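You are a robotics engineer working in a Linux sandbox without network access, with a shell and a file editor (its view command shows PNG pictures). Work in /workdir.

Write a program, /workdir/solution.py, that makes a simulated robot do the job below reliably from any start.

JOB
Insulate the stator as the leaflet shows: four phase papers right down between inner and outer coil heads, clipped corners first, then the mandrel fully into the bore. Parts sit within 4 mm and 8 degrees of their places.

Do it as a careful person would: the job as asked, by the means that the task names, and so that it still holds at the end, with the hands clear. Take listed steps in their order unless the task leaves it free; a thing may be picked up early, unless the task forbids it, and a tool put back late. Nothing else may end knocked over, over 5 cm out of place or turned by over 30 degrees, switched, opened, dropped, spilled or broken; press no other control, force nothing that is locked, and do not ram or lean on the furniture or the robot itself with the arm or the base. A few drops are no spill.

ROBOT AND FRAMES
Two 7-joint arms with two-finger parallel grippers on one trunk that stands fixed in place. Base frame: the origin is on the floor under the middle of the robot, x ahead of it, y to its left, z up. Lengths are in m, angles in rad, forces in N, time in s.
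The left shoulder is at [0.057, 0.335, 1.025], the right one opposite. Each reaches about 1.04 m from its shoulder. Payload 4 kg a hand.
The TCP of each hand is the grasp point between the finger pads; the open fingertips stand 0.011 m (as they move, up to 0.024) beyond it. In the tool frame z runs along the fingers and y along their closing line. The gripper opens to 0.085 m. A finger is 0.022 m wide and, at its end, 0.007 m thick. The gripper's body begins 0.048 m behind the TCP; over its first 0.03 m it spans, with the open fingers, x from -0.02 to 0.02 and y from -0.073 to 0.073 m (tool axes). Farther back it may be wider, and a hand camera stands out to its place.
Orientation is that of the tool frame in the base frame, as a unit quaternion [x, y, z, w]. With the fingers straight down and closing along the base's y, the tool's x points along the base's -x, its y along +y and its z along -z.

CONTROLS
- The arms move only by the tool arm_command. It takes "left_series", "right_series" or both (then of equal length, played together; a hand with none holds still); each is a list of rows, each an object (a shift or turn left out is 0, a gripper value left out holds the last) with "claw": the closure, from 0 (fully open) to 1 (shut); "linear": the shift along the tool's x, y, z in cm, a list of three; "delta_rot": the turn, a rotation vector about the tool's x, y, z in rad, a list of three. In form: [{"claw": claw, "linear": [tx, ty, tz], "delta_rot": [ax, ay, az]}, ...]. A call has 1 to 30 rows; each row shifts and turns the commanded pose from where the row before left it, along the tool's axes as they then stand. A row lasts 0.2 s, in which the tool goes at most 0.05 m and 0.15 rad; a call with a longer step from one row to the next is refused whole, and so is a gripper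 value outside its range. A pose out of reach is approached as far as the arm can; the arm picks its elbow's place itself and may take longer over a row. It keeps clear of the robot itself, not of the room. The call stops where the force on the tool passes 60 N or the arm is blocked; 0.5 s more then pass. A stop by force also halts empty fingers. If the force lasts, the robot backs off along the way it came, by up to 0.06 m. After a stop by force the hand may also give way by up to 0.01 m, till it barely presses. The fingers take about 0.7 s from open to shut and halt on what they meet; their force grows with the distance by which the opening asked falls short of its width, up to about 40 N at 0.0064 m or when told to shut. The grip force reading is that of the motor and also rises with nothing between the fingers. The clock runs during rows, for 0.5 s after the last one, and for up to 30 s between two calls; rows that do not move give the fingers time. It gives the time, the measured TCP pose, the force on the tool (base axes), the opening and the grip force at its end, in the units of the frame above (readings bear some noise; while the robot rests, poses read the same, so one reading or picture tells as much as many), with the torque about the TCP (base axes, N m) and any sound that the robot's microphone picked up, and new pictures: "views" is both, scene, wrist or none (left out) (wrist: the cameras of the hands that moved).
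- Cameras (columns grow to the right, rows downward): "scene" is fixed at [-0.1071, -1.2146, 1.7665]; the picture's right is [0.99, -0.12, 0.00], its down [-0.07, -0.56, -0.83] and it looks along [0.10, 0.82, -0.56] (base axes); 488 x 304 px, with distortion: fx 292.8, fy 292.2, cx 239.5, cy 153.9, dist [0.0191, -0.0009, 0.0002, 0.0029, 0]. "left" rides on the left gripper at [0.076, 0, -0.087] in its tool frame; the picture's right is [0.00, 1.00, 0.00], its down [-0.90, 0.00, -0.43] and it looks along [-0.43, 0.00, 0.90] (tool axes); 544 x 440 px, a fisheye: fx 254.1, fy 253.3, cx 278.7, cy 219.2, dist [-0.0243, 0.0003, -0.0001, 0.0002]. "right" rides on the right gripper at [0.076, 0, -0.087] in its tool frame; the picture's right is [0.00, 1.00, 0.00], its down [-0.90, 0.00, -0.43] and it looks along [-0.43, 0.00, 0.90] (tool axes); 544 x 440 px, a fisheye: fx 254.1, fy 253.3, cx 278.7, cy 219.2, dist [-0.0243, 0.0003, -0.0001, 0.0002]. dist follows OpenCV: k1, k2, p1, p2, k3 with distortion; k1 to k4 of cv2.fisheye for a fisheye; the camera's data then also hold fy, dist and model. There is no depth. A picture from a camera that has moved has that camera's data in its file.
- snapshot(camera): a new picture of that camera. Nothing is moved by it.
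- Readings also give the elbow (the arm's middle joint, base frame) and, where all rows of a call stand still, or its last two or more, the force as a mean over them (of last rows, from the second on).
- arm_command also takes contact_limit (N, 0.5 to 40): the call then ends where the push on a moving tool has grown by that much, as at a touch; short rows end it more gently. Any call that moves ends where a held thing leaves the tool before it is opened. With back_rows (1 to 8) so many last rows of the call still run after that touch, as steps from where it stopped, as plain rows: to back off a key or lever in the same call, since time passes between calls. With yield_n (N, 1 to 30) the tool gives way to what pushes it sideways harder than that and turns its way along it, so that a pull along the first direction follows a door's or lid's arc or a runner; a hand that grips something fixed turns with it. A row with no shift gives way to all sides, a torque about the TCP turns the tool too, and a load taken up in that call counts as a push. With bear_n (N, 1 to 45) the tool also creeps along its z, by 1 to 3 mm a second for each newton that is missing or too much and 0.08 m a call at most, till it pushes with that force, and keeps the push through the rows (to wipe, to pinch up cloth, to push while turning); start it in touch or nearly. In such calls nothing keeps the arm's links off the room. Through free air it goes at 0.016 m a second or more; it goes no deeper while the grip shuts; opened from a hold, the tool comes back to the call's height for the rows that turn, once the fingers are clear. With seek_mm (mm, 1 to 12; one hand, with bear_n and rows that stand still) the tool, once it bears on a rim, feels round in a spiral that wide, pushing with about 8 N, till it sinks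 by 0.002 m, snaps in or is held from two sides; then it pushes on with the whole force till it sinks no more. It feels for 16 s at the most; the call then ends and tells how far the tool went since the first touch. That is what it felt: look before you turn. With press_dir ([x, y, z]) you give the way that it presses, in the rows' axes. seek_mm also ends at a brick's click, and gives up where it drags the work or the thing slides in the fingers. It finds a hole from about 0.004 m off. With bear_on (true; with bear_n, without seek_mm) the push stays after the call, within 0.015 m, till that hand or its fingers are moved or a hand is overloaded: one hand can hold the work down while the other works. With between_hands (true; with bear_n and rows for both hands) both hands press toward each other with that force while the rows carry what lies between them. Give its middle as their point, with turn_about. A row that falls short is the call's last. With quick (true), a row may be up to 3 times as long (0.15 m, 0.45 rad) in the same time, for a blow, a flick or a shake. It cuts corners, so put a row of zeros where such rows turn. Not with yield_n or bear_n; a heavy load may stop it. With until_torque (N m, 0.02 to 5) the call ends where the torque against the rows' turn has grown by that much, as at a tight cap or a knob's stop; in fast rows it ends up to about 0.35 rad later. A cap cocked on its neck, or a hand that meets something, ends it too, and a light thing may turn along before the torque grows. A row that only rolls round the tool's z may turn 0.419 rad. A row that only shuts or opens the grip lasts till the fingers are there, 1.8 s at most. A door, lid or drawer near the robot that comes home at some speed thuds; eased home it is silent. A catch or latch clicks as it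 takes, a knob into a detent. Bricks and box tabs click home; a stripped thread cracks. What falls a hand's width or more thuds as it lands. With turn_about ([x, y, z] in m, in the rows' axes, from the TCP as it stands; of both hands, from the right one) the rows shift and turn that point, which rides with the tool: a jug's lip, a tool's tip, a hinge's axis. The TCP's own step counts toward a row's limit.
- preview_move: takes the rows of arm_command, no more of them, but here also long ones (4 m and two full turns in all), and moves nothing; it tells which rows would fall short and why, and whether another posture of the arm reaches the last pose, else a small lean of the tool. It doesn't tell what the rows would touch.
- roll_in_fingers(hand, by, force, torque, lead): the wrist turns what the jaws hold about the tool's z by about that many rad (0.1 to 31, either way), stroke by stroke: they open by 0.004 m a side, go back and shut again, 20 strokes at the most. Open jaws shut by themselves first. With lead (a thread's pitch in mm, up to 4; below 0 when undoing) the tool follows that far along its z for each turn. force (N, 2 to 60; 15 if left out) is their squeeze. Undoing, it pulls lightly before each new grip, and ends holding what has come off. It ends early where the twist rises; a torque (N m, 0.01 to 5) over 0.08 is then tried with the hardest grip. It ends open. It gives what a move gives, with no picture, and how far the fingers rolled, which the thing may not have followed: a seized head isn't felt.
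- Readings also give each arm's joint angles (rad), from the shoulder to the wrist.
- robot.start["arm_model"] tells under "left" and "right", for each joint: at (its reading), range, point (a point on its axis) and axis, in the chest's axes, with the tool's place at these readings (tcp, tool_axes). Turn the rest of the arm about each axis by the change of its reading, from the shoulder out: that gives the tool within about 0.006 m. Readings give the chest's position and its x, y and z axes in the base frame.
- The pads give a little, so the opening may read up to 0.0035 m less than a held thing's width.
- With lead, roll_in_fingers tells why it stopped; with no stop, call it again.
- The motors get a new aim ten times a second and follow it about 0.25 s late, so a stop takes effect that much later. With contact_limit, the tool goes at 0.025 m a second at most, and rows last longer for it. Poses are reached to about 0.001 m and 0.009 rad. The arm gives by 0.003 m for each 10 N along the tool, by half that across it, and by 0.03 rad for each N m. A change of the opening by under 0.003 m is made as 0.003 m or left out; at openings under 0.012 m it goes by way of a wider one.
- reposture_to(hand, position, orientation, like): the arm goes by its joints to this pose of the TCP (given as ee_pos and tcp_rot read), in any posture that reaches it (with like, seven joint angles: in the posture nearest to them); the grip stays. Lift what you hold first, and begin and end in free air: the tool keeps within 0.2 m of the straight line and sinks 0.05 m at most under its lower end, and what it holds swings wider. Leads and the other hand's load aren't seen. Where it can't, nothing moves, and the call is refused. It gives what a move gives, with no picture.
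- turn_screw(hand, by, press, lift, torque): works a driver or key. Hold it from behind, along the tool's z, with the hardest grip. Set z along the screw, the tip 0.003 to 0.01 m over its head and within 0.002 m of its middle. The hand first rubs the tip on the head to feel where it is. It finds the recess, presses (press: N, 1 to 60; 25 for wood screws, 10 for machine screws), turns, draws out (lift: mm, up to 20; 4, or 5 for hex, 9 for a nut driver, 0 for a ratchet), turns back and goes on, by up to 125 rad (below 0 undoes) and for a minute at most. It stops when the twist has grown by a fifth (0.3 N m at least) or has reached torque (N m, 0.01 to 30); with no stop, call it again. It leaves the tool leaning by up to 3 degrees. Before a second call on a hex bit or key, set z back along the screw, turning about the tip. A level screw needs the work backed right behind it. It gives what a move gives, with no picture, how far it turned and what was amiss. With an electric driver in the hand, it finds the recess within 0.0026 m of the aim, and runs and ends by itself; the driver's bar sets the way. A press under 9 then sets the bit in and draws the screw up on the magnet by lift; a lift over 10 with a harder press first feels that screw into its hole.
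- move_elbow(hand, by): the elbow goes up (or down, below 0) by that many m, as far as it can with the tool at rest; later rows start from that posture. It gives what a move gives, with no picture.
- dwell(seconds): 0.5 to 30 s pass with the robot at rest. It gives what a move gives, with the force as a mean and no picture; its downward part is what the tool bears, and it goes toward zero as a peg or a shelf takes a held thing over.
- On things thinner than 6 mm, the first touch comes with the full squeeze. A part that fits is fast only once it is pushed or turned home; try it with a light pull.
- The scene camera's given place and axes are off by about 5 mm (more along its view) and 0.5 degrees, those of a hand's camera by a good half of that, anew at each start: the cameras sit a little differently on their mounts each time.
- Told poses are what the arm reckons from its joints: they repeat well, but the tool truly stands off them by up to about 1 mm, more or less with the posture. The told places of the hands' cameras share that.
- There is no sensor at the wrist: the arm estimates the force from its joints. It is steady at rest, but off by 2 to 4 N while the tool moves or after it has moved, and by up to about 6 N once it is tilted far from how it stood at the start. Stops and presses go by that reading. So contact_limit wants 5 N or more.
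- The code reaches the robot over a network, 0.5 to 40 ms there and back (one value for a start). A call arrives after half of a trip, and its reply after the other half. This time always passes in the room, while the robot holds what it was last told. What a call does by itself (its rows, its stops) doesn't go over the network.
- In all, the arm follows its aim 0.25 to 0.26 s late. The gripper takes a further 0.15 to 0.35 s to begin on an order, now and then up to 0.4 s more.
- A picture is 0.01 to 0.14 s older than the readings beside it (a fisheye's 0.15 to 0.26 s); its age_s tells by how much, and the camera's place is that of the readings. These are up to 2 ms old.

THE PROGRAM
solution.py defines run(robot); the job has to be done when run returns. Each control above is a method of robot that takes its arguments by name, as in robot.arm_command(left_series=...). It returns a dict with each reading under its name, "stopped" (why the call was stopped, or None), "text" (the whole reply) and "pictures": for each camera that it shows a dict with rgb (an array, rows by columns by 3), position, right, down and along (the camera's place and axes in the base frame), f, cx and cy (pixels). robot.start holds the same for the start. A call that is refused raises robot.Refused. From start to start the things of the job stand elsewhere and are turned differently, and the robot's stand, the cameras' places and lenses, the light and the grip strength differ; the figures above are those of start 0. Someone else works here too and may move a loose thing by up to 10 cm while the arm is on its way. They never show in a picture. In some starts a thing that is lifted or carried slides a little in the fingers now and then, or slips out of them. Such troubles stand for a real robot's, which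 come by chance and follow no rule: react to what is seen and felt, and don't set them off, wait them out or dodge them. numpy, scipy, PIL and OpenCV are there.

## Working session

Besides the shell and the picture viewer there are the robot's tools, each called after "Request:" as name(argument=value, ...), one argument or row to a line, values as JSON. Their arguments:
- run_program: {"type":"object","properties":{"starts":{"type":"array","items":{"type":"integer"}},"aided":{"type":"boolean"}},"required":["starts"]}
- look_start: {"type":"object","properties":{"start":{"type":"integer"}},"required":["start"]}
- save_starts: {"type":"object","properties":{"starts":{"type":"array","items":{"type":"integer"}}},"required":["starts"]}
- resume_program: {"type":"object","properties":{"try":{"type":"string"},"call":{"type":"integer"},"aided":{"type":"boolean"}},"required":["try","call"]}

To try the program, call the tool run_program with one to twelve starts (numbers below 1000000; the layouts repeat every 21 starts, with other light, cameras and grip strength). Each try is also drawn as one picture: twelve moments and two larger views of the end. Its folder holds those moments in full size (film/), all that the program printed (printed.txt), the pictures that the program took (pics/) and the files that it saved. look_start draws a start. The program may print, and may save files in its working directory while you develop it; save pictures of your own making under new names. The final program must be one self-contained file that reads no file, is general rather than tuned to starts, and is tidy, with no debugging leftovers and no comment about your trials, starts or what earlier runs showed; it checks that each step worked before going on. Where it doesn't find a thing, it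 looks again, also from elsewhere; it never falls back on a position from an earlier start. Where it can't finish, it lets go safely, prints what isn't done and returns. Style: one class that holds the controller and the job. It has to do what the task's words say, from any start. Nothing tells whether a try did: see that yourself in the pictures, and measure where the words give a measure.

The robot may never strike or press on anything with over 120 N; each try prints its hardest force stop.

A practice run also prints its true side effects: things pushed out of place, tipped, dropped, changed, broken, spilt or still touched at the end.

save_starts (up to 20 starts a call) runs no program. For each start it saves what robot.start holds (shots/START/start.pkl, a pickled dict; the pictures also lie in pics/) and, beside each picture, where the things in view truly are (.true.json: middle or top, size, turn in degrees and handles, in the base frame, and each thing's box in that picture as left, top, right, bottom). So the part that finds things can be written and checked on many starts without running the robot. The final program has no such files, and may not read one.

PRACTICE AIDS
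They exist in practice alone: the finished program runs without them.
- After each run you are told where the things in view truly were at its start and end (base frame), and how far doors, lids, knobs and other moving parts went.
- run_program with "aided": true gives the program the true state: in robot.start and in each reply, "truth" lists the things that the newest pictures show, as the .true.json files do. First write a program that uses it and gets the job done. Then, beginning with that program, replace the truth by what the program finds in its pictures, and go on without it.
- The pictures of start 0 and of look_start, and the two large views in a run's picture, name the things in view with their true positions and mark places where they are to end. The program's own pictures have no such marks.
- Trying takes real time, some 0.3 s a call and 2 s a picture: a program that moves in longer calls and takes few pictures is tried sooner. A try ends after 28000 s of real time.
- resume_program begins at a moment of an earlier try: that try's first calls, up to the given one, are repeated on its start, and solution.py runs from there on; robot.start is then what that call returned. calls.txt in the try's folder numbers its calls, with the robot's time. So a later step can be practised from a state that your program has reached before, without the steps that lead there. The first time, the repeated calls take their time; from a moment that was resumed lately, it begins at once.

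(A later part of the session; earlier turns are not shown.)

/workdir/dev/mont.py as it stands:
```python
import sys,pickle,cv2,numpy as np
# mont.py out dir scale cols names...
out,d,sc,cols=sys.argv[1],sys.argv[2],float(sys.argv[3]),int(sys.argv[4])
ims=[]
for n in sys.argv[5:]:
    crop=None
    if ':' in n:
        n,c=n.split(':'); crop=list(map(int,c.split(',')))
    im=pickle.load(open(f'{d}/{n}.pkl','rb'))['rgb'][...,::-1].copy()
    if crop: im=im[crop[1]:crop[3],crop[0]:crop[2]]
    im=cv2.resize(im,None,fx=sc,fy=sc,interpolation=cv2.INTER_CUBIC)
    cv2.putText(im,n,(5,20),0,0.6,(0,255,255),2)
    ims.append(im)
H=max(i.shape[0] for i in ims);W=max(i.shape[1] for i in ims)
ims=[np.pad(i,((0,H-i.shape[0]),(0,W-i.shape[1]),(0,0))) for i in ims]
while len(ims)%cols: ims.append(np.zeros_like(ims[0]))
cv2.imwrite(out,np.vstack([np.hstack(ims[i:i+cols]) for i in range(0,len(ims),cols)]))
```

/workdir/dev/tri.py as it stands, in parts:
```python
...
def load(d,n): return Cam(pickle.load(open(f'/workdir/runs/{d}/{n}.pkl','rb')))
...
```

```bash
cd /workdir; ls runs/009_start0 runs/009_start0/pics runs/010_start0 | head -120; cat runs/009_start0/printed.txt | head -80; cat shots/0/pics/000_left.true.json | head -60
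```

```text
runs/009_start0:
a0.pkl
a1.pkl
a2.pkl
a3.pkl
b0.pkl
b1.pkl
b2.pkl
b3.pkl
c0.pkl
c1.pkl
c2.pkl
c3.pkl
calls.txt
d0.pkl
d1.pkl
d2.pkl
d3.pkl
film
film.png
m0.pkl
m1.pkl
m2.pkl
m3.pkl
m4.pkl
pics
printed.txt
solution.py

runs/009_start0/pics:
000_left.json
000_left.png
000_right.json
000_right.png
000_scene.json
000_scene.png
009_left.json
009_left.png
013_left.json
013_left.png
016_left.json
016_left.png
019_left.json
019_left.png
021_left.json
021_left.png
022_left.json
022_left.png
025_left.json
025_left.png
027_left.json
027_left.png
032_left.json
032_left.png
036_left.json
036_left.png
039_left.json
039_left.png
042_left.json
042_left.png
044_left.json
044_left.png
045_left.json
045_left.png
048_left.json
048_left.png
050_left.json
050_left.png
055_left.json
055_left.png
059_left.json
059_left.png
062_left.json
062_left.png
065_left.json
065_left.png
067_left.json
067_left.png
068_left.json
068_left.png
071_left.json
071_left.png
073_left.json
073_left.png
078_left.json
078_left.png
081_left.json
081_left.png
085_left.json
085_left.png
088_left.json
088_left.png
090_left.json
090_left.png
091_left.json
091_left.png
094_left.json
094_left.png
096_left.json
096_left.png
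103_right.json
103_right.png
107_right.json
107_right.png
109_right.json
109_right.png
112_right.json
112_right.png
113_right.json
113_right.png
116_right.json
116_right.png
117_right.json
117_right.png
119_right.json
119_right.png

runs/010_start0:
calls.txt
film
travel right [ 0.35 -0.45  1.15] err [-0.4 -0.2 -1.8] 0.0045 None [-0.079, -0.01, 0.318, 1.541, 0.002, 1.609, -2.749] [ 0.54  1.61 -2.77] 10.9
PAPER 3
{'stopped': None, 'text': 'every row is in reach', 'every row is in reach': '', 'truth': [{'name': 'curved phase paper', 'centre': [0.528, 0.207, 0.77], 'size': [0.008, 0.051, 0.036], 'yaw': -24.0, 'tilt': 0, 'foot_top_z': [0.752, 0.788]}, {'name': 'curved phase paper', 'centre': [0.565, 0.191, 0.77], 'size': [0.008, 0.051, 0.036], 'yaw': -24.0, 'tilt': 0, 'foot_top_z': [0.752, 0.788]}, {'name': 'curved phase paper', 'centre': [0.601, 0.174, 0.77], 'size': [0.008, 0.051, 0.036], 'yaw': -24.0, 'tilt': 0, 'foot_top_z': [0.752, 0.788]}, {'name': 'curved phase paper', 'centre': [0.638, 0.158, 0.77], 'size': [0.008, 0.051, 0.036], 'yaw': -24.0, 'tilt': 0, 'foot_top_z': [0.752, 0.788]}, {'name': 'short stepped mandrel', 'centre': [0.641, -0.29, 0.793], 'size': [0.092, 0.092, 0.107], 'yaw': 126.0, 'tilt': 0, 'foot_top_z': [0.74, 0.847]}, {'name': 'phase paper holder', 'centre': [0.582, 0.183, 0.752], 'size': [0.164, 0.08, 0.024], 'yaw': -24.0, 'tilt': 0, 'foot_top_z': [0.74, 0.764]}], 'pictures': {}}
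travel left [0.6455 0.1846 0.9414] err [-0.   0.2 -0.7] 0.0027 None [-0.278, 0.881, -0.59, 1.101, -0.084, 1.23, 1.56] [ 0.63  1.32 -1.82] 14.2
move left [0.6455 0.1846 0.8414] err [ 0.1  0.2 -0. ] 0.0024  [0.2, 0.2, -0.7] [-0.284, 1.0, -0.574, 1.213, -0.058, 1.026, 1.632] 15.3
move left [0.6455 0.1846 0.8014] err [-0.1  0.5 -0. ] 0.0026  [-0.2, 1.2, 0.5] [-0.283, 1.059, -0.565, 1.234, -0.045, 0.956, 1.656] 18.6
grip left 1.0 0.0016 33.4 [-0.4, 1.3, 0.9] None
move left [0.6455 0.1846 0.8314] err [-0.4  0.8  0.2] 0.0033  [-0.3, 1.2, 0.2] [-0.286, 1.014, -0.574, 1.222, -0.052, 1.007, 1.637] 22.0
     {'centre': [0.528, 0.207, 0.77], 'yaw': -24.0, 'tilt': 0, 'foot_top_z': [0.752, 0.788]}
     {'centre': [0.565, 0.191, 0.77], 'yaw': -24.0, 'tilt': 0, 'foot_top_z': [0.752, 0.788]}
     {'centre': [0.601, 0.174, 0.77], 'yaw': -24.0, 'tilt': 0, 'foot_top_z': [0.752, 0.788]}
     {'centre': [0.638, 0.158, 0.8], 'yaw': -24.0, 'tilt': 1, 'foot_top_z': [0.782, 0.818]}
move left [0.6455 0.1846 0.9414] err [-0.7  0.3  0.7] 0.0034  [-1.3, 0.3, -1.7] [-0.281, 0.88, -0.599, 1.103, -0.077, 1.23, 1.557] 23.2
travel left [0.709  0.0084 0.9454] err [ 0.5  1.2 -0. ] 0.0056 None [0.117, 0.904, -0.419, 0.965, -0.089, 0.981, 0.944] [ 0.66  1.04 -1.14] 25.8
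move left [0.709  0.0084 0.9214] err [0.1 0.9 0.2] 0.0024  [-0.6, -0.2, -0.3] [0.11, 0.929, -0.424, 1.002, -0.091, 0.929, 0.963] 26.9
     {'centre': [0.713, -0.019, 0.89], 'yaw': 0.0, 'tilt': 1, 'foot_top_z': [0.872, 0.909]}
move left [0.709  0.0084 0.8924] err [ 0.4  0.5 22.4] 0.0053 stopped in row 8 (left hand): the force on the tool changed by as much [-0.7, -0.9, 1.2] [0.105, 0.932, -0.428, 1.021, -0.091, 0.901, 0.972] 30.1
     {'centre': [0.713, -0.02, 0.884], 'yaw': 0.0, 'tilt': 1, 'foot_top_z': [0.866, 0.902]}
grip left 0.85 0.0128 0.2 [-0.6, -1.0, -0.5] None
move left [0.709  0.0084 0.9454] err [-0.1  0.9 -0. ] 0.0025  [-1.0, 2.0, -0.6] [0.112, 0.908, -0.424, 0.962, -0.093, 0.986, 0.948] 33.0
     {'centre': [0.655, -0.026, 0.756], 'yaw': 135.0, 'tilt': 90, 'foot_top_z': [0.752, 0.76]}
PAPER 0
travel left [0.5162 0.1861 0.9415] err [-0.8  0.2  1.6] 0.0035 None [0.906, 0.473, 0.525, 1.73, 0.175, 0.89, -1.379] [0.49 0.96 1.65] 38.2
move left [0.5162 0.1861 0.8415] err [-1.1  0.7  1.1] 0.0051  [-2.6, 0.3, -0.9] [0.878, 0.644, 0.496, 1.847, 0.14, 0.621, -1.422] 39.5
move left [0.5162 0.1861 0.8015] err [-1.8  0.6  0.5] 0.0078  [-3.8, 0.2, -0.9] [0.867, 0.724, 0.483, 1.874, 0.12, 0.52, -1.438] 42.7
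grip left 1.0 0.0016 33.4 [-3.0, 0.1, -1.0] None
move left [0.5162 0.1861 0.8315] err [-1.2  0.2  1.7] 0.0051  [-1.9, 0.7, -1.1] [0.876, 0.661, 0.496, 1.855, 0.131, 0.597, -1.422] 46.3
     {'centre': [0.528, 0.208, 0.801], 'yaw': -24.0, 'tilt': 1, 'foot_top_z': [0.783, 0.819]}
     {'centre': [0.565, 0.191, 0.77], 'yaw': -24.0, 'tilt': 0, 'foot_top_z': [0.752, 0.788]}
move left [0.5162 0.1861 0.9415] err [-0.6  0.4  1.3] 0.0088  [-2.9, 1.0, -1.2] [0.909, 0.476, 0.531, 1.724, 0.169, 0.897, -1.37] 47.5
travel left [ 0.6421 -0.0632  0.9455] err [-0.4 -0.4  0.3] 0.0076 None [0.667, 0.771, 0.047, 1.1, 0.106, 0.916, -0.368] [0.63 0.92 0.4 ] 51.2
move left [ 0.6421 -0.0632  0.9215] err [-0.4  0.1  0.1] 0.0075  [-1.6, 0.7, -1.3] [0.67, 0.791, 0.051, 1.141, 0.108, 0.855, -0.379] 52.4
     {'centre': [0.667, -0.067, 0.89], 'yaw': -89.0, 'tilt': 1, 'foot_top_z': [0.872, 0.908]}
     {'centre': [0.655, -0.026, 0.756], 'yaw': 135.0, 'tilt': 90, 'foot_top_z': [0.752, 0.76]}
move left [ 0.6421 -0.0632  0.8925] err [ 0.1 -0.1  3.3] 0.0046  [0.3, -0.1, 3.5] [0.672, 0.815, 0.054, 1.183, 0.113, 0.785, -0.386] 57.0
     {'centre': [0.667, -0.067, 0.864], 'yaw': -90.0, 'tilt': 1, 'foot_top_z': [0.846, 0.883]}
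     {'centre': [0.655, -0.026, 0.756], 'yaw': 135.0, 'tilt': 90, 'foot_top_z': [0.752, 0.76]}
grip left 0.85 0.0128 0.0 [-1.5, 0.0, -0.9] None
move left [ 0.6421 -0.0632  0.9455] err [-0.5 -0.   0.7] 0.0046  [-2.1, 0.3, -2.1] [0.668, 0.766, 0.049, 1.112, 0.108, 0.904, -0.368] 60.7
     {'centre': [0.668, -0.067, 0.864], 'yaw': -90.0, 'tilt': 0, 'foot_top_z': [0.846, 0.882]}
     {'centre': [0.655, -0.026, 0.756], 'yaw': 135.0, 'tilt': 90, 'foot_top_z': [0.752, 0.76]}
PAPER 1
travel left [0.5591 0.177  0.9391] err [-0.1  0.3  1.3] 0.0081 None [0.447, 0.595, 0.265, 1.393, -0.164, 1.18, -1.011] [0.57 1.17 1.15] 64.5
move left [0.5591 0.177  0.8391] err [-0.9  0.2  1.4] 0.0084  [-1.1, 0.0, 0.5] [0.435, 0.717, 0.237, 1.525, -0.199, 0.93, -0.979] 65.6
move left [0.5591 0.177  0.7991] err [-0.6  0.2  0.9] 0.0084  [-1.2, 1.0, -1.2] [0.426, 0.78, 0.223, 1.557, -0.218, 0.836, -0.963] 68.8
grip left 1.0 0.002 33.4 [-1.0, 0.9, -0.9] None
move left [0.5591 0.177  0.8291] err [-1.   0.1  1.4] 0.0081  [-0.2, -0.1, -1.9] [0.435, 0.731, 0.236, 1.536, -0.204, 0.906, -0.976] 72.5
     {'centre': [0.564, 0.191, 0.801], 'yaw': -24.0, 'tilt': 0, 'foot_top_z': [0.782, 0.819]}
     {'centre': [0.601, 0.174, 0.77], 'yaw': -24.0, 'tilt': 0, 'foot_top_z': [0.752, 0.788]}
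move left [0.5591 0.177  0.9391] err [-0.2  0.   2.2] 0.0081  [-1.2, 0.3, -0.2] [0.449, 0.595, 0.264, 1.389, -0.162, 1.183, -1.012] 73.8
travel left [ 0.6189 -0.0042  0.9431] err [-0.5 -0.3  1.7] 0.0083 None [0.436, 0.96, -0.339, 0.688, 0.276, 1.529, 1.22] [ 0.69  1.52 -1.33] 79.6
move left [ 0.6189 -0.0042  0.9191] err [-0.6  0.3  0.6] 0.007  [-2.7, 1.4, 0.8] [0.429, 0.97, -0.339, 0.75, 0.278, 1.461, 1.22] 80.7
     {'centre': [0.668, -0.067, 0.864], 'yaw': -90.0, 'tilt': 0, 'foot_top_z': [0.846, 0.882]}
     {'centre': [0.618, -0.024, 0.888], 'yaw': -177.0, 'tilt': 3, 'foot_top_z': [0.869, 0.908]}
     {'centre': [0.655, -0.026, 0.756], 'yaw': 135.0, 'tilt': 90, 'foot_top_z': [0.752, 0.76]}
move left [ 0.6189 -0.0042  0.8901] err [ 0.2  1.  24.5] 0.0076 stopped in row 7 (left hand): the force on the tool changed by as much [-2.1, 1.1, 0.8] [0.422, 0.97, -0.34, 0.768, 0.278, 1.44, 1.222] 83.8
     {'centre': [0.668, -0.067, 0.864], 'yaw': -90.0, 'tilt': 0, 'foot_top_z': [0.846, 0.882]}
     {'centre': [0.619, -0.024, 0.884], 'yaw': -177.0, 'tilt': 1, 'foot_top_z': [0.866, 0.903]}
     {'centre': [0.655, -0.026, 0.756], 'yaw': 135.0, 'tilt': 90, 'foot_top_z': [0.752, 0.76]}
grip left 0.85 0.0128 0.0 [-2.3, 0.8, 0.2] None
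move left [ 0.6189 -0.0042  0.9431] err [-0.6 -1.   0.9] 0.0068  [-1.7, 0.6, -0.3] [0.44, 0.958, -0.335, 0.693, 0.276, 1.522, 1.218] 86.2
     {'centre': [0.668, -0.067, 0.864], 'yaw': -90.0, 'tilt': 0, 'foot_top_z': [0.846, 0.882]}
     {'centre': [0.622, -0.025, 0.864], 'yaw': -175.0, 'tilt': 0, 'foot_top_z': [0.846, 0.882]}
     {'centre': [0.655, -0.026, 0.756], 'yaw': 135.0, 'tilt': 90, 'foot_top_z': [0.752, 0.76]}
PAPER 2
travel left [0.6088 0.2062 0.9404] err [-1.5 -1.9  0.5] 0.0088 None [-0.503, 0.869, -0.703, 1.337, -0.239, 1.1, 1.71] [ 0.58  1.29 -2.05] 90.0
move left [0.6088 0.2062 0.8404] err [-0.4 -0.5  2.1] 0.0086  [-0.3, 0.9, -0.8] [-0.497, 1.021, -0.675, 1.401, -0.201, 0.932, 1.805] 91.9
move left [0.6088 0.2062 0.8004] err [-0.9 -0.2  2. ] 0.0073  [0.1, 0.1, -1.5] [-0.492, 1.089, -0.665, 1.41, -0.185, 0.871, 1.84] 95.1
grip left 1.0 0.0012 32.9 [0.2, 0.0, -1.5] None
move left [0.6088 0.2062 0.8304] err [-1.9 -0.7  1. ] 0.0047  [0.5, 0.7, -1.5] [-0.497, 1.038, -0.677, 1.408, -0.192, 0.913, 1.81] 99.5
     {'centre': [0.599, 0.174, 0.8], 'yaw': -26.0, 'tilt': 1, 'foot_top_z': [0.781, 0.818]}
move left [0.6088 0.2062 0.9404] err [-1.4 -0.5  1.3] 0.0089  [-0.8, 1.0, -2.0] [-0.508, 0.874, -0.714, 1.328, -0.223, 1.108, 1.698] 100.7
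travel left [0.6338 0.0217 0.9444] err [-1.  -0.9  0.2] 0.0068 None [1.213, 0.819, 0.775, 1.429, 0.176, 0.703, -1.227] [0.57 0.92 1.71] 106.0
move left [0.6338 0.0217 0.9204] err [-0.7 -0.8  0. ] 0.0056  [-3.1, -0.1, -0.4] [1.211, 0.853, 0.771, 1.456, 0.169, 0.653, -1.248] 107.1
     {'centre': [0.668, -0.067, 0.864], 'yaw': -90.0, 'tilt': 0, 'foot_top_z': [0.846, 0.882]}
     {'centre': [0.622, -0.025, 0.864], 'yaw': -175.0, 'tilt': 0, 'foot_top_z': [0.846, 0.882]}
     {'centre': [0.665, 0.025, 0.889], 'yaw': 88.0, 'tilt': 2, 'foot_top_z': [0.87, 0.908]}
     {'centre': [0.655, -0.026, 0.756], 'yaw': 135.0, 'tilt': 90, 'foot_top_z': [0.752, 0.76]}
move left [0.6338 0.0217 0.8914] err [-1.1 -1.1 20.2] 0.0078 stopped in row 8 (left hand): the force on the tool changed by as much [-2.7, -0.1, -1.1] [1.215, 0.867, 0.773, 1.466, 0.168, 0.632, -1.26] 110.4
     {'centre': [0.668, -0.067, 0.864], 'yaw': -90.0, 'tilt': 0, 'foot_top_z': [0.846, 0.882]}
{"time_s": 0.0, "things": [{"name": "curved phase paper", "centre": [0.528, 0.207, 0.77], "size": [0.008, 0.051, 0.036], "yaw": -24.0, "tilt": 0, "foot_top_z": [0.752, 0.788], "box": [252, 211, 279, 229]}, {"name": "curved phase paper", "centre": [0.565, 0.191, 0.77], "size": [0.008, 0.051, 0.036], "yaw": -24.0, "tilt": 0, "foot_top_z": [0.752, 0.788], "box": [244, 228, 271, 246]}, {"name": "curved phase paper", "centre": [0.601, 0.174, 0.77], "size": [0.008, 0.051, 0.036], "yaw": -24.0, "tilt": 0, "foot_top_z": [0.752, 0.788], "box": [238, 245, 263, 261]}, {"name": "curved phase paper", "centre": [0.638, 0.158, 0.77], "size": [0.008, 0.051, 0.036], "yaw": -24.0, "tilt": 0, "foot_top_z": [0.752, 0.788], "box": [230, 261, 255, 277]}, {"name": "short stepped mandrel", "centre": [0.641, -0.29, 0.793], "size": [0.092, 0.092, 0.107],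 "yaw": 126.0, "tilt": 0, "foot_top_z": [0.74, 0.847], "box": [60, 240, 101, 286]}, {"name": "phase paper holder", "centre": [0.582, 0.183, 0.752], "size": [0.164, 0.08, 0.024], "yaw": -24.0, "tilt": 0, "foot_top_z": [0.74, 0.764], "box": [224, 197, 289, 275]}]}
```

View /workdir/start0/pics/000_scene.png

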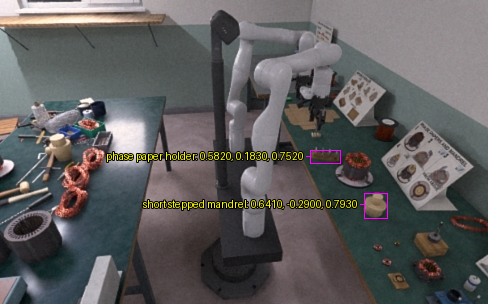

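```bash
cd /workdir; python3 dev/mont.py pics/a.png runs/009_start0 1.0 3 $(cd runs/009_start0; ls *.pkl | sed 's/.pkl//' | head -12); ls runs/009_start0/*.pkl
```

```text
runs/009_start0/a0.pkl
runs/009_start0/a1.pkl
runs/009_start0/a2.pkl
runs/009_start0/a3.pkl
runs/009_start0/b0.pkl
runs/009_start0/b1.pkl
runs/009_start0/b2.pkl
runs/009_start0/b3.pkl
runs/009_start0/c0.pkl
runs/009_start0/c1.pkl
runs/009_start0/c2.pkl
runs/009_start0/c3.pkl
runs/009_start0/d0.pkl
runs/009_start0/d1.pkl
runs/009_start0/d2.pkl
runs/009_start0/d3.pkl
runs/009_start0/m0.pkl
runs/009_start0/m1.pkl
runs/009_start0/m2.pkl
runs/009_start0/m3.pkl
runs/009_start0/m4.pkl
```

View /workdir/pics/a.png

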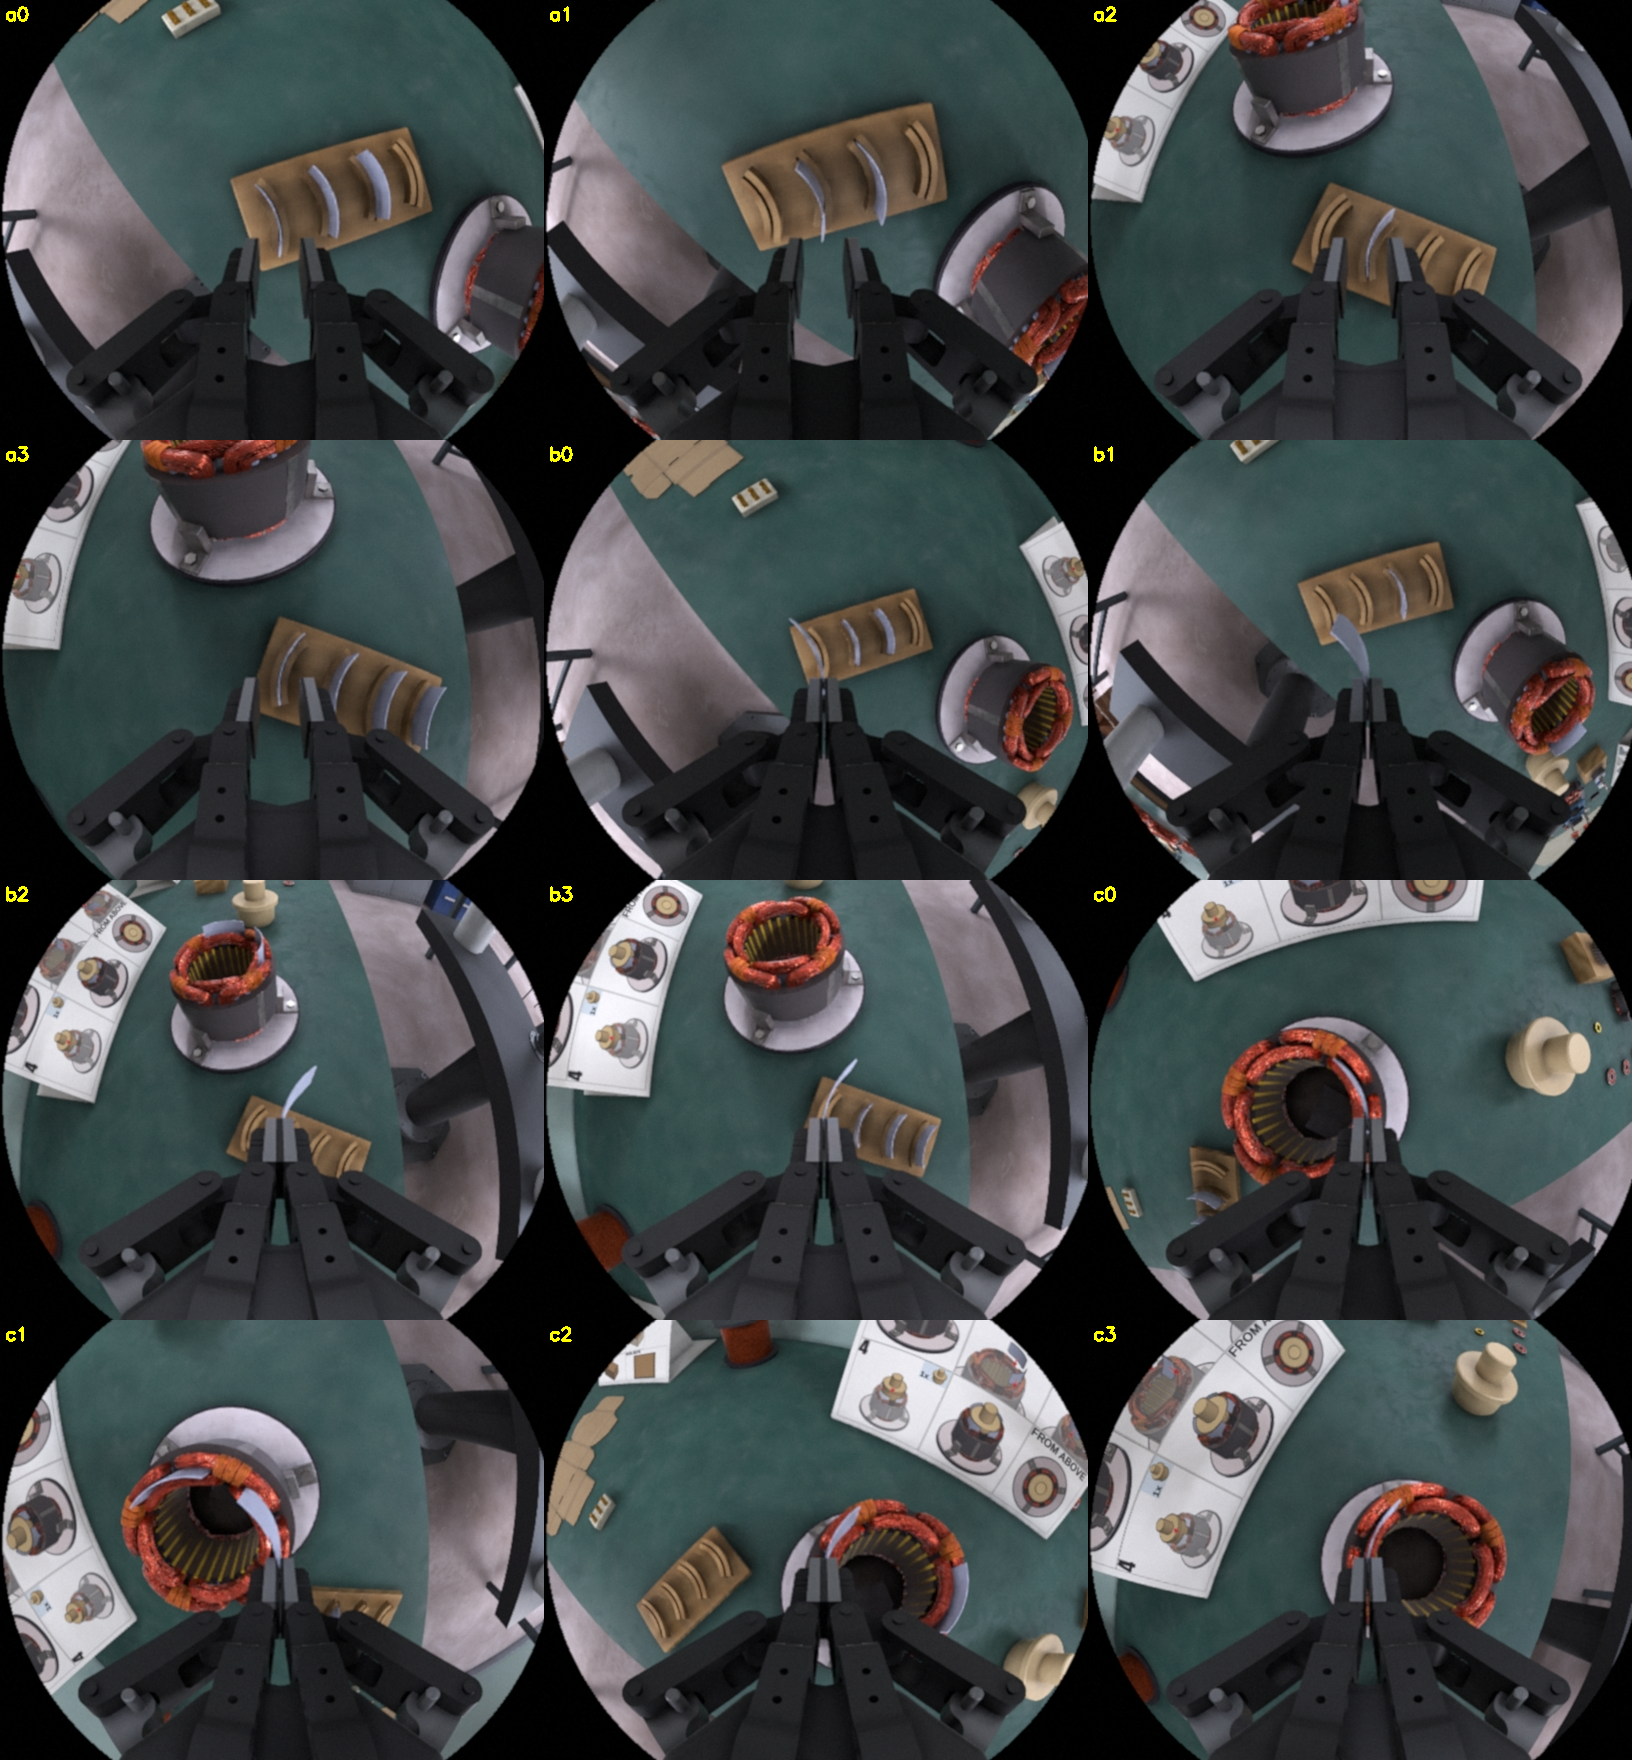

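```bash
cd /workdir; sed -n '/^def run/,$p' runs/009_start0/solution.py; tail -n +80 runs/009_start0/printed.txt; python3 - <<'E'
import pickle
d=pickle.load(open('/workdir/dev/layouts.pkl','rb'))
for k,v in d.items(): print(k,v)
s=pickle.load(open('/workdir/shots/0/start.pkl','rb'))
print(s.keys()); print(s['arm_model'])
E
```

```text
def run(robot):
    a = Arm(robot)
    d = np.radians; Z = np.array([0, 0, 1.])
    a.travel('right', [0.35, -0.45, 1.15], down())
    C = np.array([0.666, -0.019, 0])
    th = d(-24); n = np.array([np.cos(th), np.sin(th), 0])
    for k, phi, side, beta in ((3, 0, 1, 30), (0, -90, -1, 22), (1, 180, -1, 0), (2, 90, 1, 42)):
        print('PAPER', k)
        Ck = np.array([0.583, 0.1825, 0])+n*((k-1.5)*0.04-0.0467)
        p, R = grip_pose(Ck, th, 0.752, side, d(beta))
        a.prev = k == 3
        a.travel('left', p+Z*0.14, R, claw=0.75)
        a.prev = 0
        a.move('left', p+Z*0.04, R)
        a.snap('left', f'a{k}')
        a.move('left', p, R, step=0.01, contact_limit=6)
        a.grip('left', 1.0)
        a.move('left', p+Z*0.03, R, step=0.005, views='wrist'); truth(a, near=Ck)
        a.move('left', p+Z*0.14, R)
        a.snap('left', f'b{k}')
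        p, R = grip_pose(C, d(phi), 0.846, side, d(beta))
        a.travel('left', p+Z*0.05, R)
        a.move('left', p+Z*0.026, R, step=0.01, views='wrist'); truth(a, near=C)
        a.snap('left', f'c{k}')
        a.move('left', p-Z*0.003, R, step=0.002, contact_limit=7, views='wrist'); truth(a, near=C)
        a.grip('left', 0.85)
        a.move('left', p+Z*0.05, R, step=0.01, views='wrist'); truth(a, near=C)
        a.snap('left', f'd{k}')
    a.travel('left', [0.40, 0.35, 1.1], down(d(60)))
    M = np.array([0.641, -0.29, 0.83])
    R = down(d(-90))
    a.travel('right', M+Z*0.12, R)
    a.snap('right', 'm0')
    a.move('right', M+Z*0.003, R, step=0.02)
    a.grip('right', 1.0, 5)
    a.move('right', M+Z*0.16, R, step=0.02, views='wrist'); truth(a, 'mandrel')
    a.snap('right', 'm1')
    a.travel('right', C+Z*0.99, R)
    a.snap('right', 'm2')
    a.move('right', C+Z*0.95, R, step=0.005, contact_limit=7, views='wrist'); truth(a, 'mandrel')
    a.snap('right', 'm3')
    a.move('right', C+Z*0.89, R, step=0.004, contact_limit=7, views='wrist'); truth(a, 'mandrel')
    a.snap('right', 'm4')
     {'centre': [0.668, -0.067, 0.864], 'yaw': -90.0, 'tilt': 0, 'foot_top_z': [0.846, 0.882]}
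     {'centre': [0.622, -0.025, 0.864], 'yaw': -175.0, 'tilt': 0, 'foot_top_z': [0.846, 0.882]}
     {'centre': [0.666, 0.025, 0.882], 'yaw': 89.0, 'tilt': 6, 'foot_top_z': [0.862, 0.903]}
     {'centre': [0.655, -0.026, 0.756], 'yaw': 135.0, 'tilt': 90, 'foot_top_z': [0.752, 0.76]}
grip left 0.85 0.0128 0.1 [-3.2, 0.1, -0.9] None
move left [0.6338 0.0217 0.9444] err [0.4 0.5 0.8] 0.0063  [-3.2, 0.6, -1.4] [1.201, 0.813, 0.766, 1.426, 0.175, 0.707, -1.215] 113.1
     {'centre': [0.668, -0.067, 0.864], 'yaw': -90.0, 'tilt': 0, 'foot_top_z': [0.846, 0.882]}
     {'centre': [0.622, -0.025, 0.864], 'yaw': -175.0, 'tilt': 0, 'foot_top_z': [0.846, 0.882]}
     {'centre': [0.669, 0.027, 0.864], 'yaw': 93.0, 'tilt': 0, 'foot_top_z': [0.846, 0.882]}
     {'centre': [0.655, -0.026, 0.756], 'yaw': 135.0, 'tilt': 90, 'foot_top_z': [0.752, 0.76]}
travel left [0.4  0.35 1.1 ] err [0.9 0.9 1.4] 0.006 None [0.22, 0.066, 0.314, 1.614, -0.024, 1.47, 2.19] [ 0.52  1.46 -2.14] 118.8
travel right [ 0.641 -0.29   0.95 ] err [-0.1  0.5 -1.2] 0.0063 None [-0.141, 0.777, -0.459, 1.087, 0.325, 1.349, 1.297] [0.63 1.32 1.49] 127.2
move right [ 0.641 -0.29   0.833] err [ 0.8  0.2 -1.3] 0.0035  [-0.4, -0.2, 0.8] [-0.14, 0.892, -0.419, 1.258, 0.372, 1.068, 1.255] 130.0
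grip right 1.0 0.042 39.6 [-0.7, -0.3, 0.9] None
move right [ 0.641 -0.29   0.99 ] err [-0.3  0.6 -1.5] 0.006  [1.5, -0.6, -5.1] [-0.131, 0.747, -0.456, 1.009, 0.307, 1.447, 1.321] 134.3
     {'centre': [0.641, -0.289, 0.95], 'yaw': 126.0, 'tilt': 0, 'foot_top_z': [0.897, 1.004]}
travel right [ 0.666 -0.019  0.99 ] err [ 0.7 -0.1 -0.8] 0.0028 None [0.463, 1.166, -0.358, 0.07, 0.351, 1.909, 1.084] [0.74 1.95 1.09] 137.6
move right [ 0.666 -0.019  0.95 ] err [ 0.8  0.1 -0.5] 0.002  [1.7, 0.2, -3.0] [0.41, 1.091, -0.374, 0.387, 0.333, 1.684, 1.021] 141.0
     {'centre': [0.667, -0.018, 0.912], 'yaw': 126.0, 'tilt': 0, 'foot_top_z': [0.858, 0.965]}
move right [ 0.666 -0.019  0.89 ] err [ 1.8 -0.6 36.2] 0.0045 stopped in row 8 (right hand): the force on the tool changed by as muc [3.6, -0.5, -3.3] [0.394, 1.08, -0.374, 0.489, 0.333, 1.595, 1.004] 144.3
     {'centre': [0.668, -0.02, 0.888], 'yaw': 126.0, 'tilt': 1, 'foot_top_z': [0.834, 0.943]}
0 {'stator': (0.658, -0.023), 'papers': [[0.528, 0.207], [0.565, 0.191], [0.601, 0.174], [0.638, 0.158]], 'yaw': -24.0, 'mandrel': [0.641, -0.29]}
1 {'stator': (0.658, -0.122), 'papers': [[0.606, 0.071], [0.646, 0.065], [0.686, 0.059], [0.725, 0.053]], 'yaw': -9.0, 'mandrel': [0.746, -0.27]}
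2 {'stator': (0.616, -0.074), 'papers': [[0.496, 0.19], [0.536, 0.182], [0.575, 0.173], [0.614, 0.165]], 'yaw': -12.0, 'mandrel': [0.712, -0.226]}
3 {'stator': (0.658, -0.071), 'papers': [[0.624, 0.16], [0.659, 0.18], [0.694, 0.199], [0.728, 0.219]], 'yaw': 29.0, 'mandrel': [0.543, -0.249]}
4 {'stator': (0.706, 0.025), 'papers': [[0.538, 0.212], [0.578, 0.219], [0.617, 0.227], [0.656, 0.234]], 'yaw': 11.0, 'mandrel': [0.747, -0.201]}
5 {'stator': (0.667, 0.031), 'papers': [[0.514, 0.231], [0.553, 0.221], [0.591, 0.211], [0.63, 0.2]], 'yaw': -15.0, 'mandrel': [0.552, -0.197]}
6 {'stator': (0.658, 0.019), 'papers': [[0.583, 0.192], [0.622, 0.202], [0.66, 0.213], [0.699, 0.224]], 'yaw': 16.0, 'mandrel': [0.657, -0.152]}
7 {'stator': (0.664, -0.104), 'papers': [[0.5, 0.022], [0.538, 0.035], [0.575, 0.048], [0.613, 0.061]], 'yaw': 19.0, 'mandrel': [0.558, -0.345]}
8 {'stator': (0.661, 0.019), 'papers': [[0.565, 0.206], [0.604, 0.202], [0.644, 0.199], [0.684, 0.195]], 'yaw': -5.0, 'mandrel': [0.726, -0.175]}
9 {'stator': (0.664, -0.128), 'papers': [[0.497, -0.005], [0.534, 0.01], [0.571, 0.025], [0.608, 0.04]], 'yaw': 22.0, 'mandrel': [0.762, -0.345]}
10 {'stator': (0.664, -0.074), 'papers': [[0.529, 0.184], [0.567, 0.171], [0.604, 0.158], [0.642, 0.145]], 'yaw': -19.0, 'mandrel': [0.768, -0.296]}
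11 {'stator': (0.706, 0.064), 'papers': [[0.576, 0.229], [0.615, 0.236], [0.654, 0.244], [0.694, 0.251]], 'yaw': 11.0, 'mandrel': [0.612, -0.114]}
12 {'stator': (0.661, -0.026), 'papers': [[0.621, 0.19], [0.656, 0.209], [0.691, 0.228], [0.726, 0.248]], 'yaw': 29.0, 'mandrel': [0.709, -0.25]}
13 {'stator': (0.76, 0.025), 'papers': [[0.651, 0.266], [0.689, 0.257], [0.728, 0.247], [0.767, 0.238]], 'yaw': -14.0, 'mandrel': [0.642, -0.154]}
14 {'stator': (0.607, -0.068), 'papers': [[0.564, 0.156], [0.602, 0.169], [0.64, 0.182], [0.678, 0.195]], 'yaw': 19.0, 'mandrel': [0.717, -0.214]}
15 {'stator': (0.556, -0.452), 'papers': [[0.696, -0.348], [0.708, -0.386], [0.721, -0.424], [0.733, -0.462]], 'yaw': -72.0, 'mandrel': [0.506, -0.627]}
16 {'stator': (0.706, -0.128), 'papers': [[0.572, -0.006], [0.61, 0.007], [0.648, 0.021], [0.685, 0.034]], 'yaw': 20.0, 'mandrel': [0.717, -0.361]}
17 {'stator': (0.709, 0.079), 'papers': [[0.538, 0.272], [0.577, 0.266], [0.617, 0.261], [0.657, 0.255]], 'yaw': -8.0, 'mandrel': [0.627, -0.09]}
18 {'stator': (0.715, -0.032), 'papers': [[0.599, 0.151], [0.639, 0.153], [0.679, 0.154], [0.719, 0.156]], 'yaw': 2.0, 'mandrel': [0.615, -0.208]}
19 {'stator': (0.655, 0.016), 'papers': [[0.637, 0.209], [0.677, 0.206], [0.717, 0.204], [0.756, 0.201]], 'yaw': -4.0, 'mandrel': [0.598, -0.183]}
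20 {'stator': (0.715, -0.029), 'papers': [[0.605, 0.149], [0.641, 0.166], [0.677, 0.183], [0.713, 0.2]], 'yaw': 25.0, 'mandrel': [0.635, -0.258]}
dict_keys(['stopped', 'text', 'time_s', 'left_ee_pos', 'left_tcp_rot', 'left_ft_force', 'left_moment', 'left_width', 'left_grasp_force', 'left_joint angles', 'left_elbow', 'right_ee_pos', 'right_tcp_rot', 'right_ft_force', 'right_moment', 'right_width', 'right_grasp_force', 'right_joint angles', 'right_elbow', 'chest position', 'chest axes', 'pictures', 'arm_model'])
{'left': {'at': [-0.54908, 0.18815, -0.99728, 1.54723, 0.15813, 1.49278, 2.68816], 'range': [[-3.05433, 3.05433], [-2.19911, 2.19911], [-3.05433, 3.05433], [0.03491, 2.53073], [-3.05433, 3.05433], [-2.04204, 2.04204], [-3.05433, 3.05433]], 'point': [[0.06, 0.33, -0.1284], [0.0572, 0.3346, 0.0], [0.0874, 0.3606, 0.2067], [0.1183, 0.3754, 0.4143], [0.3025, 0.2789, 0.399], [0.3974, 0.2325, 0.3907], [0.3973, 0.2324, 0.2233]], 'axis': [[0.0, 0.0, -1.0], [-0.522, 0.853, 0.0], [0.1595, 0.0976, 0.9824], [0.4206, 0.8936, -0.1571], [0.8966, -0.4358, -0.0784], [0.4371, 0.8994, 0.0], [-0.0005, 0.0002, -1.0]], 'slides': [False, False, False, False, False, False, False], 'tcp': [0.3972, 0.2324, 0.0812], 'tool_axes': [[-1.0, -0.001, 0.0005], [-0.001, 1.0, 0.0002], [-0.0005, 0.0002, -1.0]]}, 'right': {'at': [0.5414, 0.13718, -0.1021, 1.39993, 0.01396, 1.60483, 2.49966], 'range': [[-3.05433, 3.05433], [-2.19911, 2.19911], [-3.05433, 3.05433], [0.03491, 2.53073], [-3.05433, 3.05433], [-2.04204, 2.04204], [-3.05433, 3.05433]], 'point': [[0.06, -0.33, -0.1284], [0.0628, -0.3346, 0.0], [0.0907, -0.3252, 0.2084], [0.1116, -0.3053, 0.4169], [0.2746, -0.1754, 0.4241], [0.3592, -0.1119, 0.4278], [0.3592, -0.1117, 0.2603]], 'axis': [[0.0, 0.0, 1.0], [-0.5154, 0.8569, 0.0], [-0.1172, -0.0705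, -0.9906], [-0.5993, 0.8004, 0.014], [-0.8003, -0.5986, -0.0343], [-0.599, 0.8008, 0.0], [-0.0002, -0.0001, 1.0]], 'slides': [False, False, False, False, False, False, False], 'tcp': [0.3592, -0.1117, 0.1183], 'tool_axes': [[-1.0, -0.0002, -0.0002], [-0.0002, 1.0, 0.0001], [0.0002, 0.0001, -1.0]]}}
```

```bash
cd /workdir; python3 dev/mont.py pics/a.png runs/009_start0 1.0 3 d0 d1 d2 d3 m0 m1 m2 m3 m4; ls runs/004_start0/*.pkl runs/005_start0/*.pkl runs/006_start0/*.pkl runs/010_start0/*.pkl; python3 -c "import cv2,scipy,numpy;print(cv2.__version__,scipy.__version__,numpy.__version__)"
```

```text
runs/004_start0/leaf0.pkl
runs/004_start0/leaf1.pkl
runs/004_start0/leaf2.pkl
runs/004_start0/leaf3.pkl
runs/004_start0/m0.pkl
runs/004_start0/m1.pkl
runs/004_start0/p0.pkl
runs/004_start0/p1.pkl
runs/004_start0/p2.pkl
runs/004_start0/p3.pkl
runs/004_start0/st0.pkl
runs/004_start0/st1.pkl
runs/004_start0/st2.pkl
runs/004_start0/st3.pkl
runs/005_start0/leaf0.pkl
runs/005_start0/leaf1.pkl
runs/005_start0/leaf2.pkl
runs/005_start0/leaf3.pkl
runs/005_start0/leaf5.pkl
runs/005_start0/leaf6.pkl
runs/005_start0/st0.pkl
runs/005_start0/st1.pkl
runs/005_start0/st2.pkl
runs/005_start0/st3.pkl
runs/005_start0/st4.pkl
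runs/005_start0/st5.pkl
runs/005_start0/st6.pkl
runs/005_start0/x.pkl
runs/006_start0/g0.pkl
runs/006_start0/g1.pkl
runs/006_start0/g2.pkl
runs/006_start0/g3.pkl
runs/006_start0/g4.pkl
runs/006_start0/g5.pkl
runs/006_start0/h0.pkl
runs/006_start0/h1.pkl
runs/006_start0/o0.pkl
runs/006_start0/t0.pkl
runs/006_start0/t1.pkl
runs/010_start0/hand0.pkl
runs/010_start0/hand1.pkl
runs/010_start0/hand2.pkl
runs/010_start0/m4.pkl
runs/010_start0/m5.pkl
runs/010_start0/m6.pkl
4.12.0 1.16.1 2.3.5
```

View /workdir/pics/a.png

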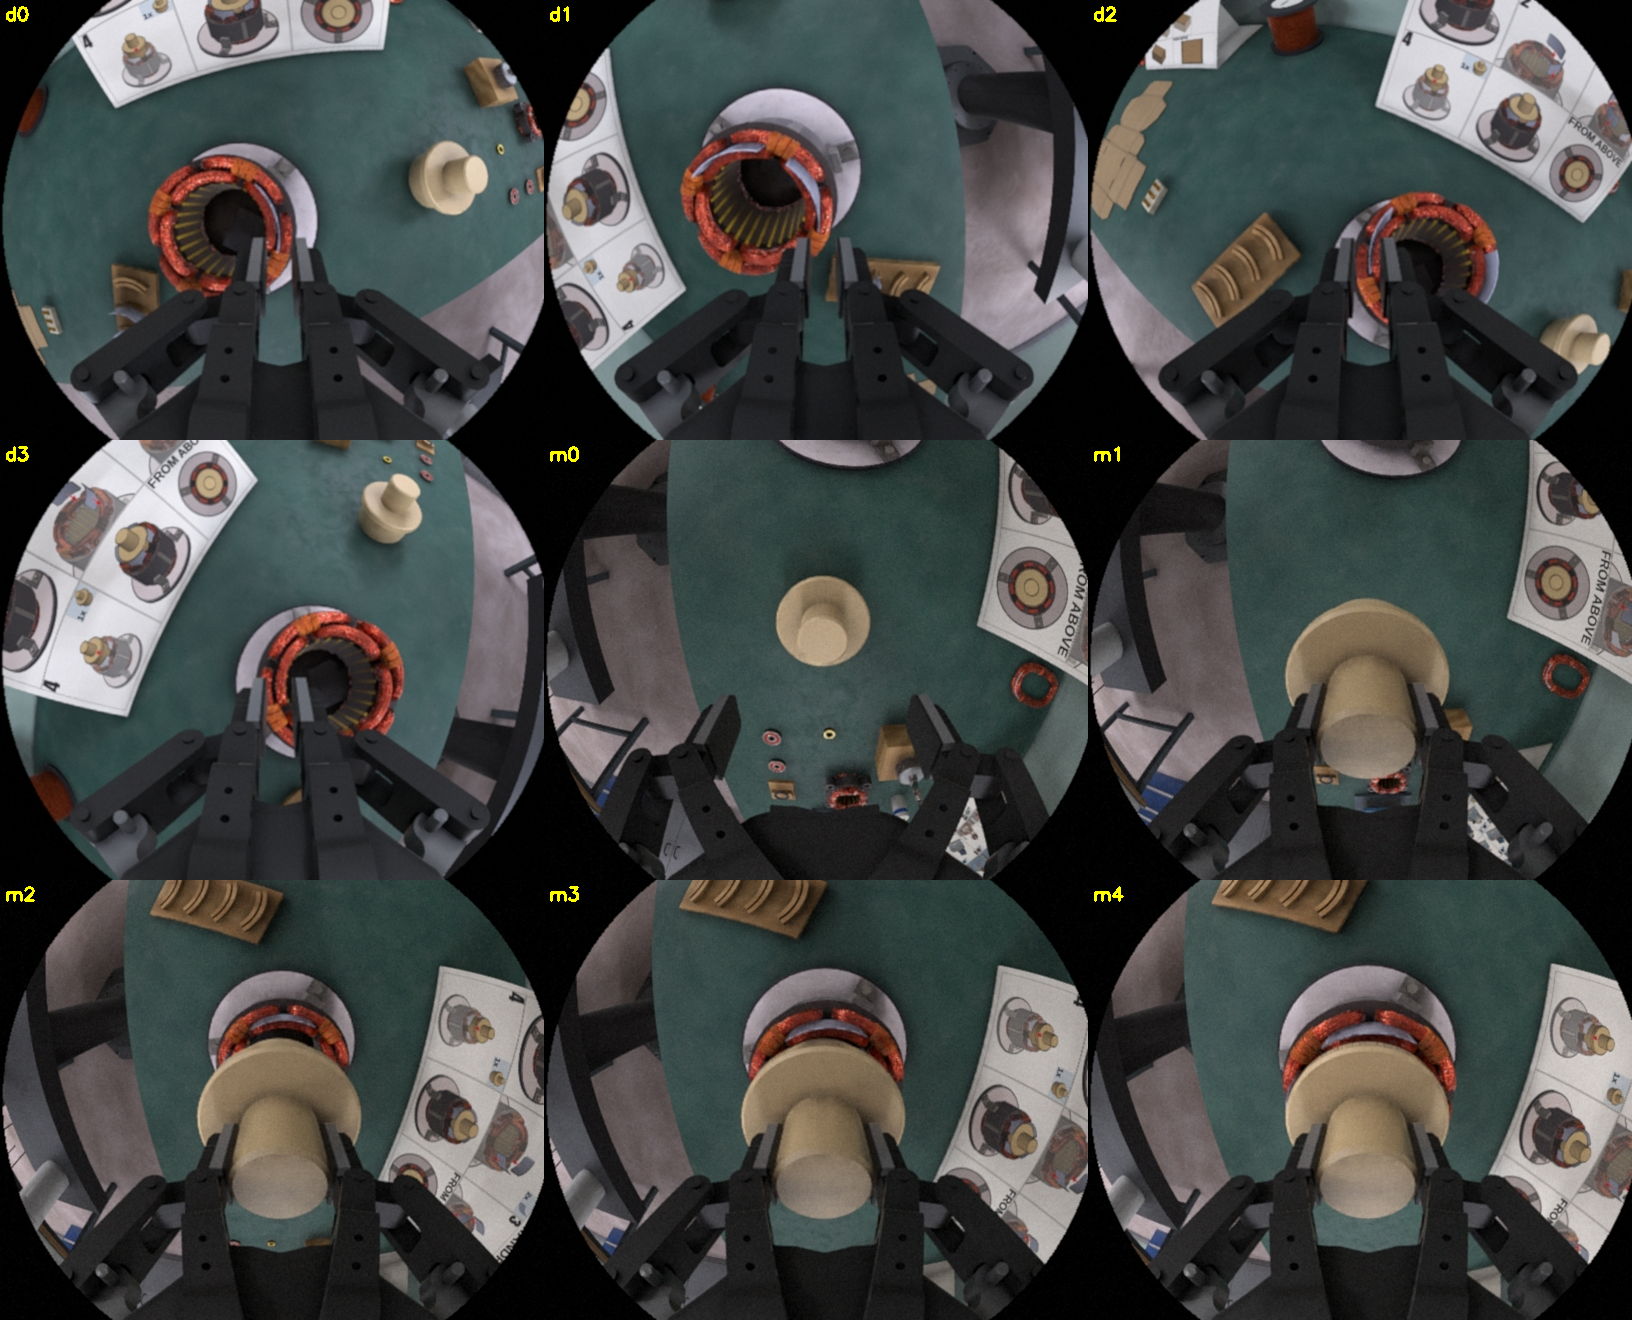

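```bash
cd /workdir; python3 dev/mont.py pics/b.png runs/005_start0 1.5 2 leaf0 leaf1 leaf2 leaf3
```

```text
(no output)
```

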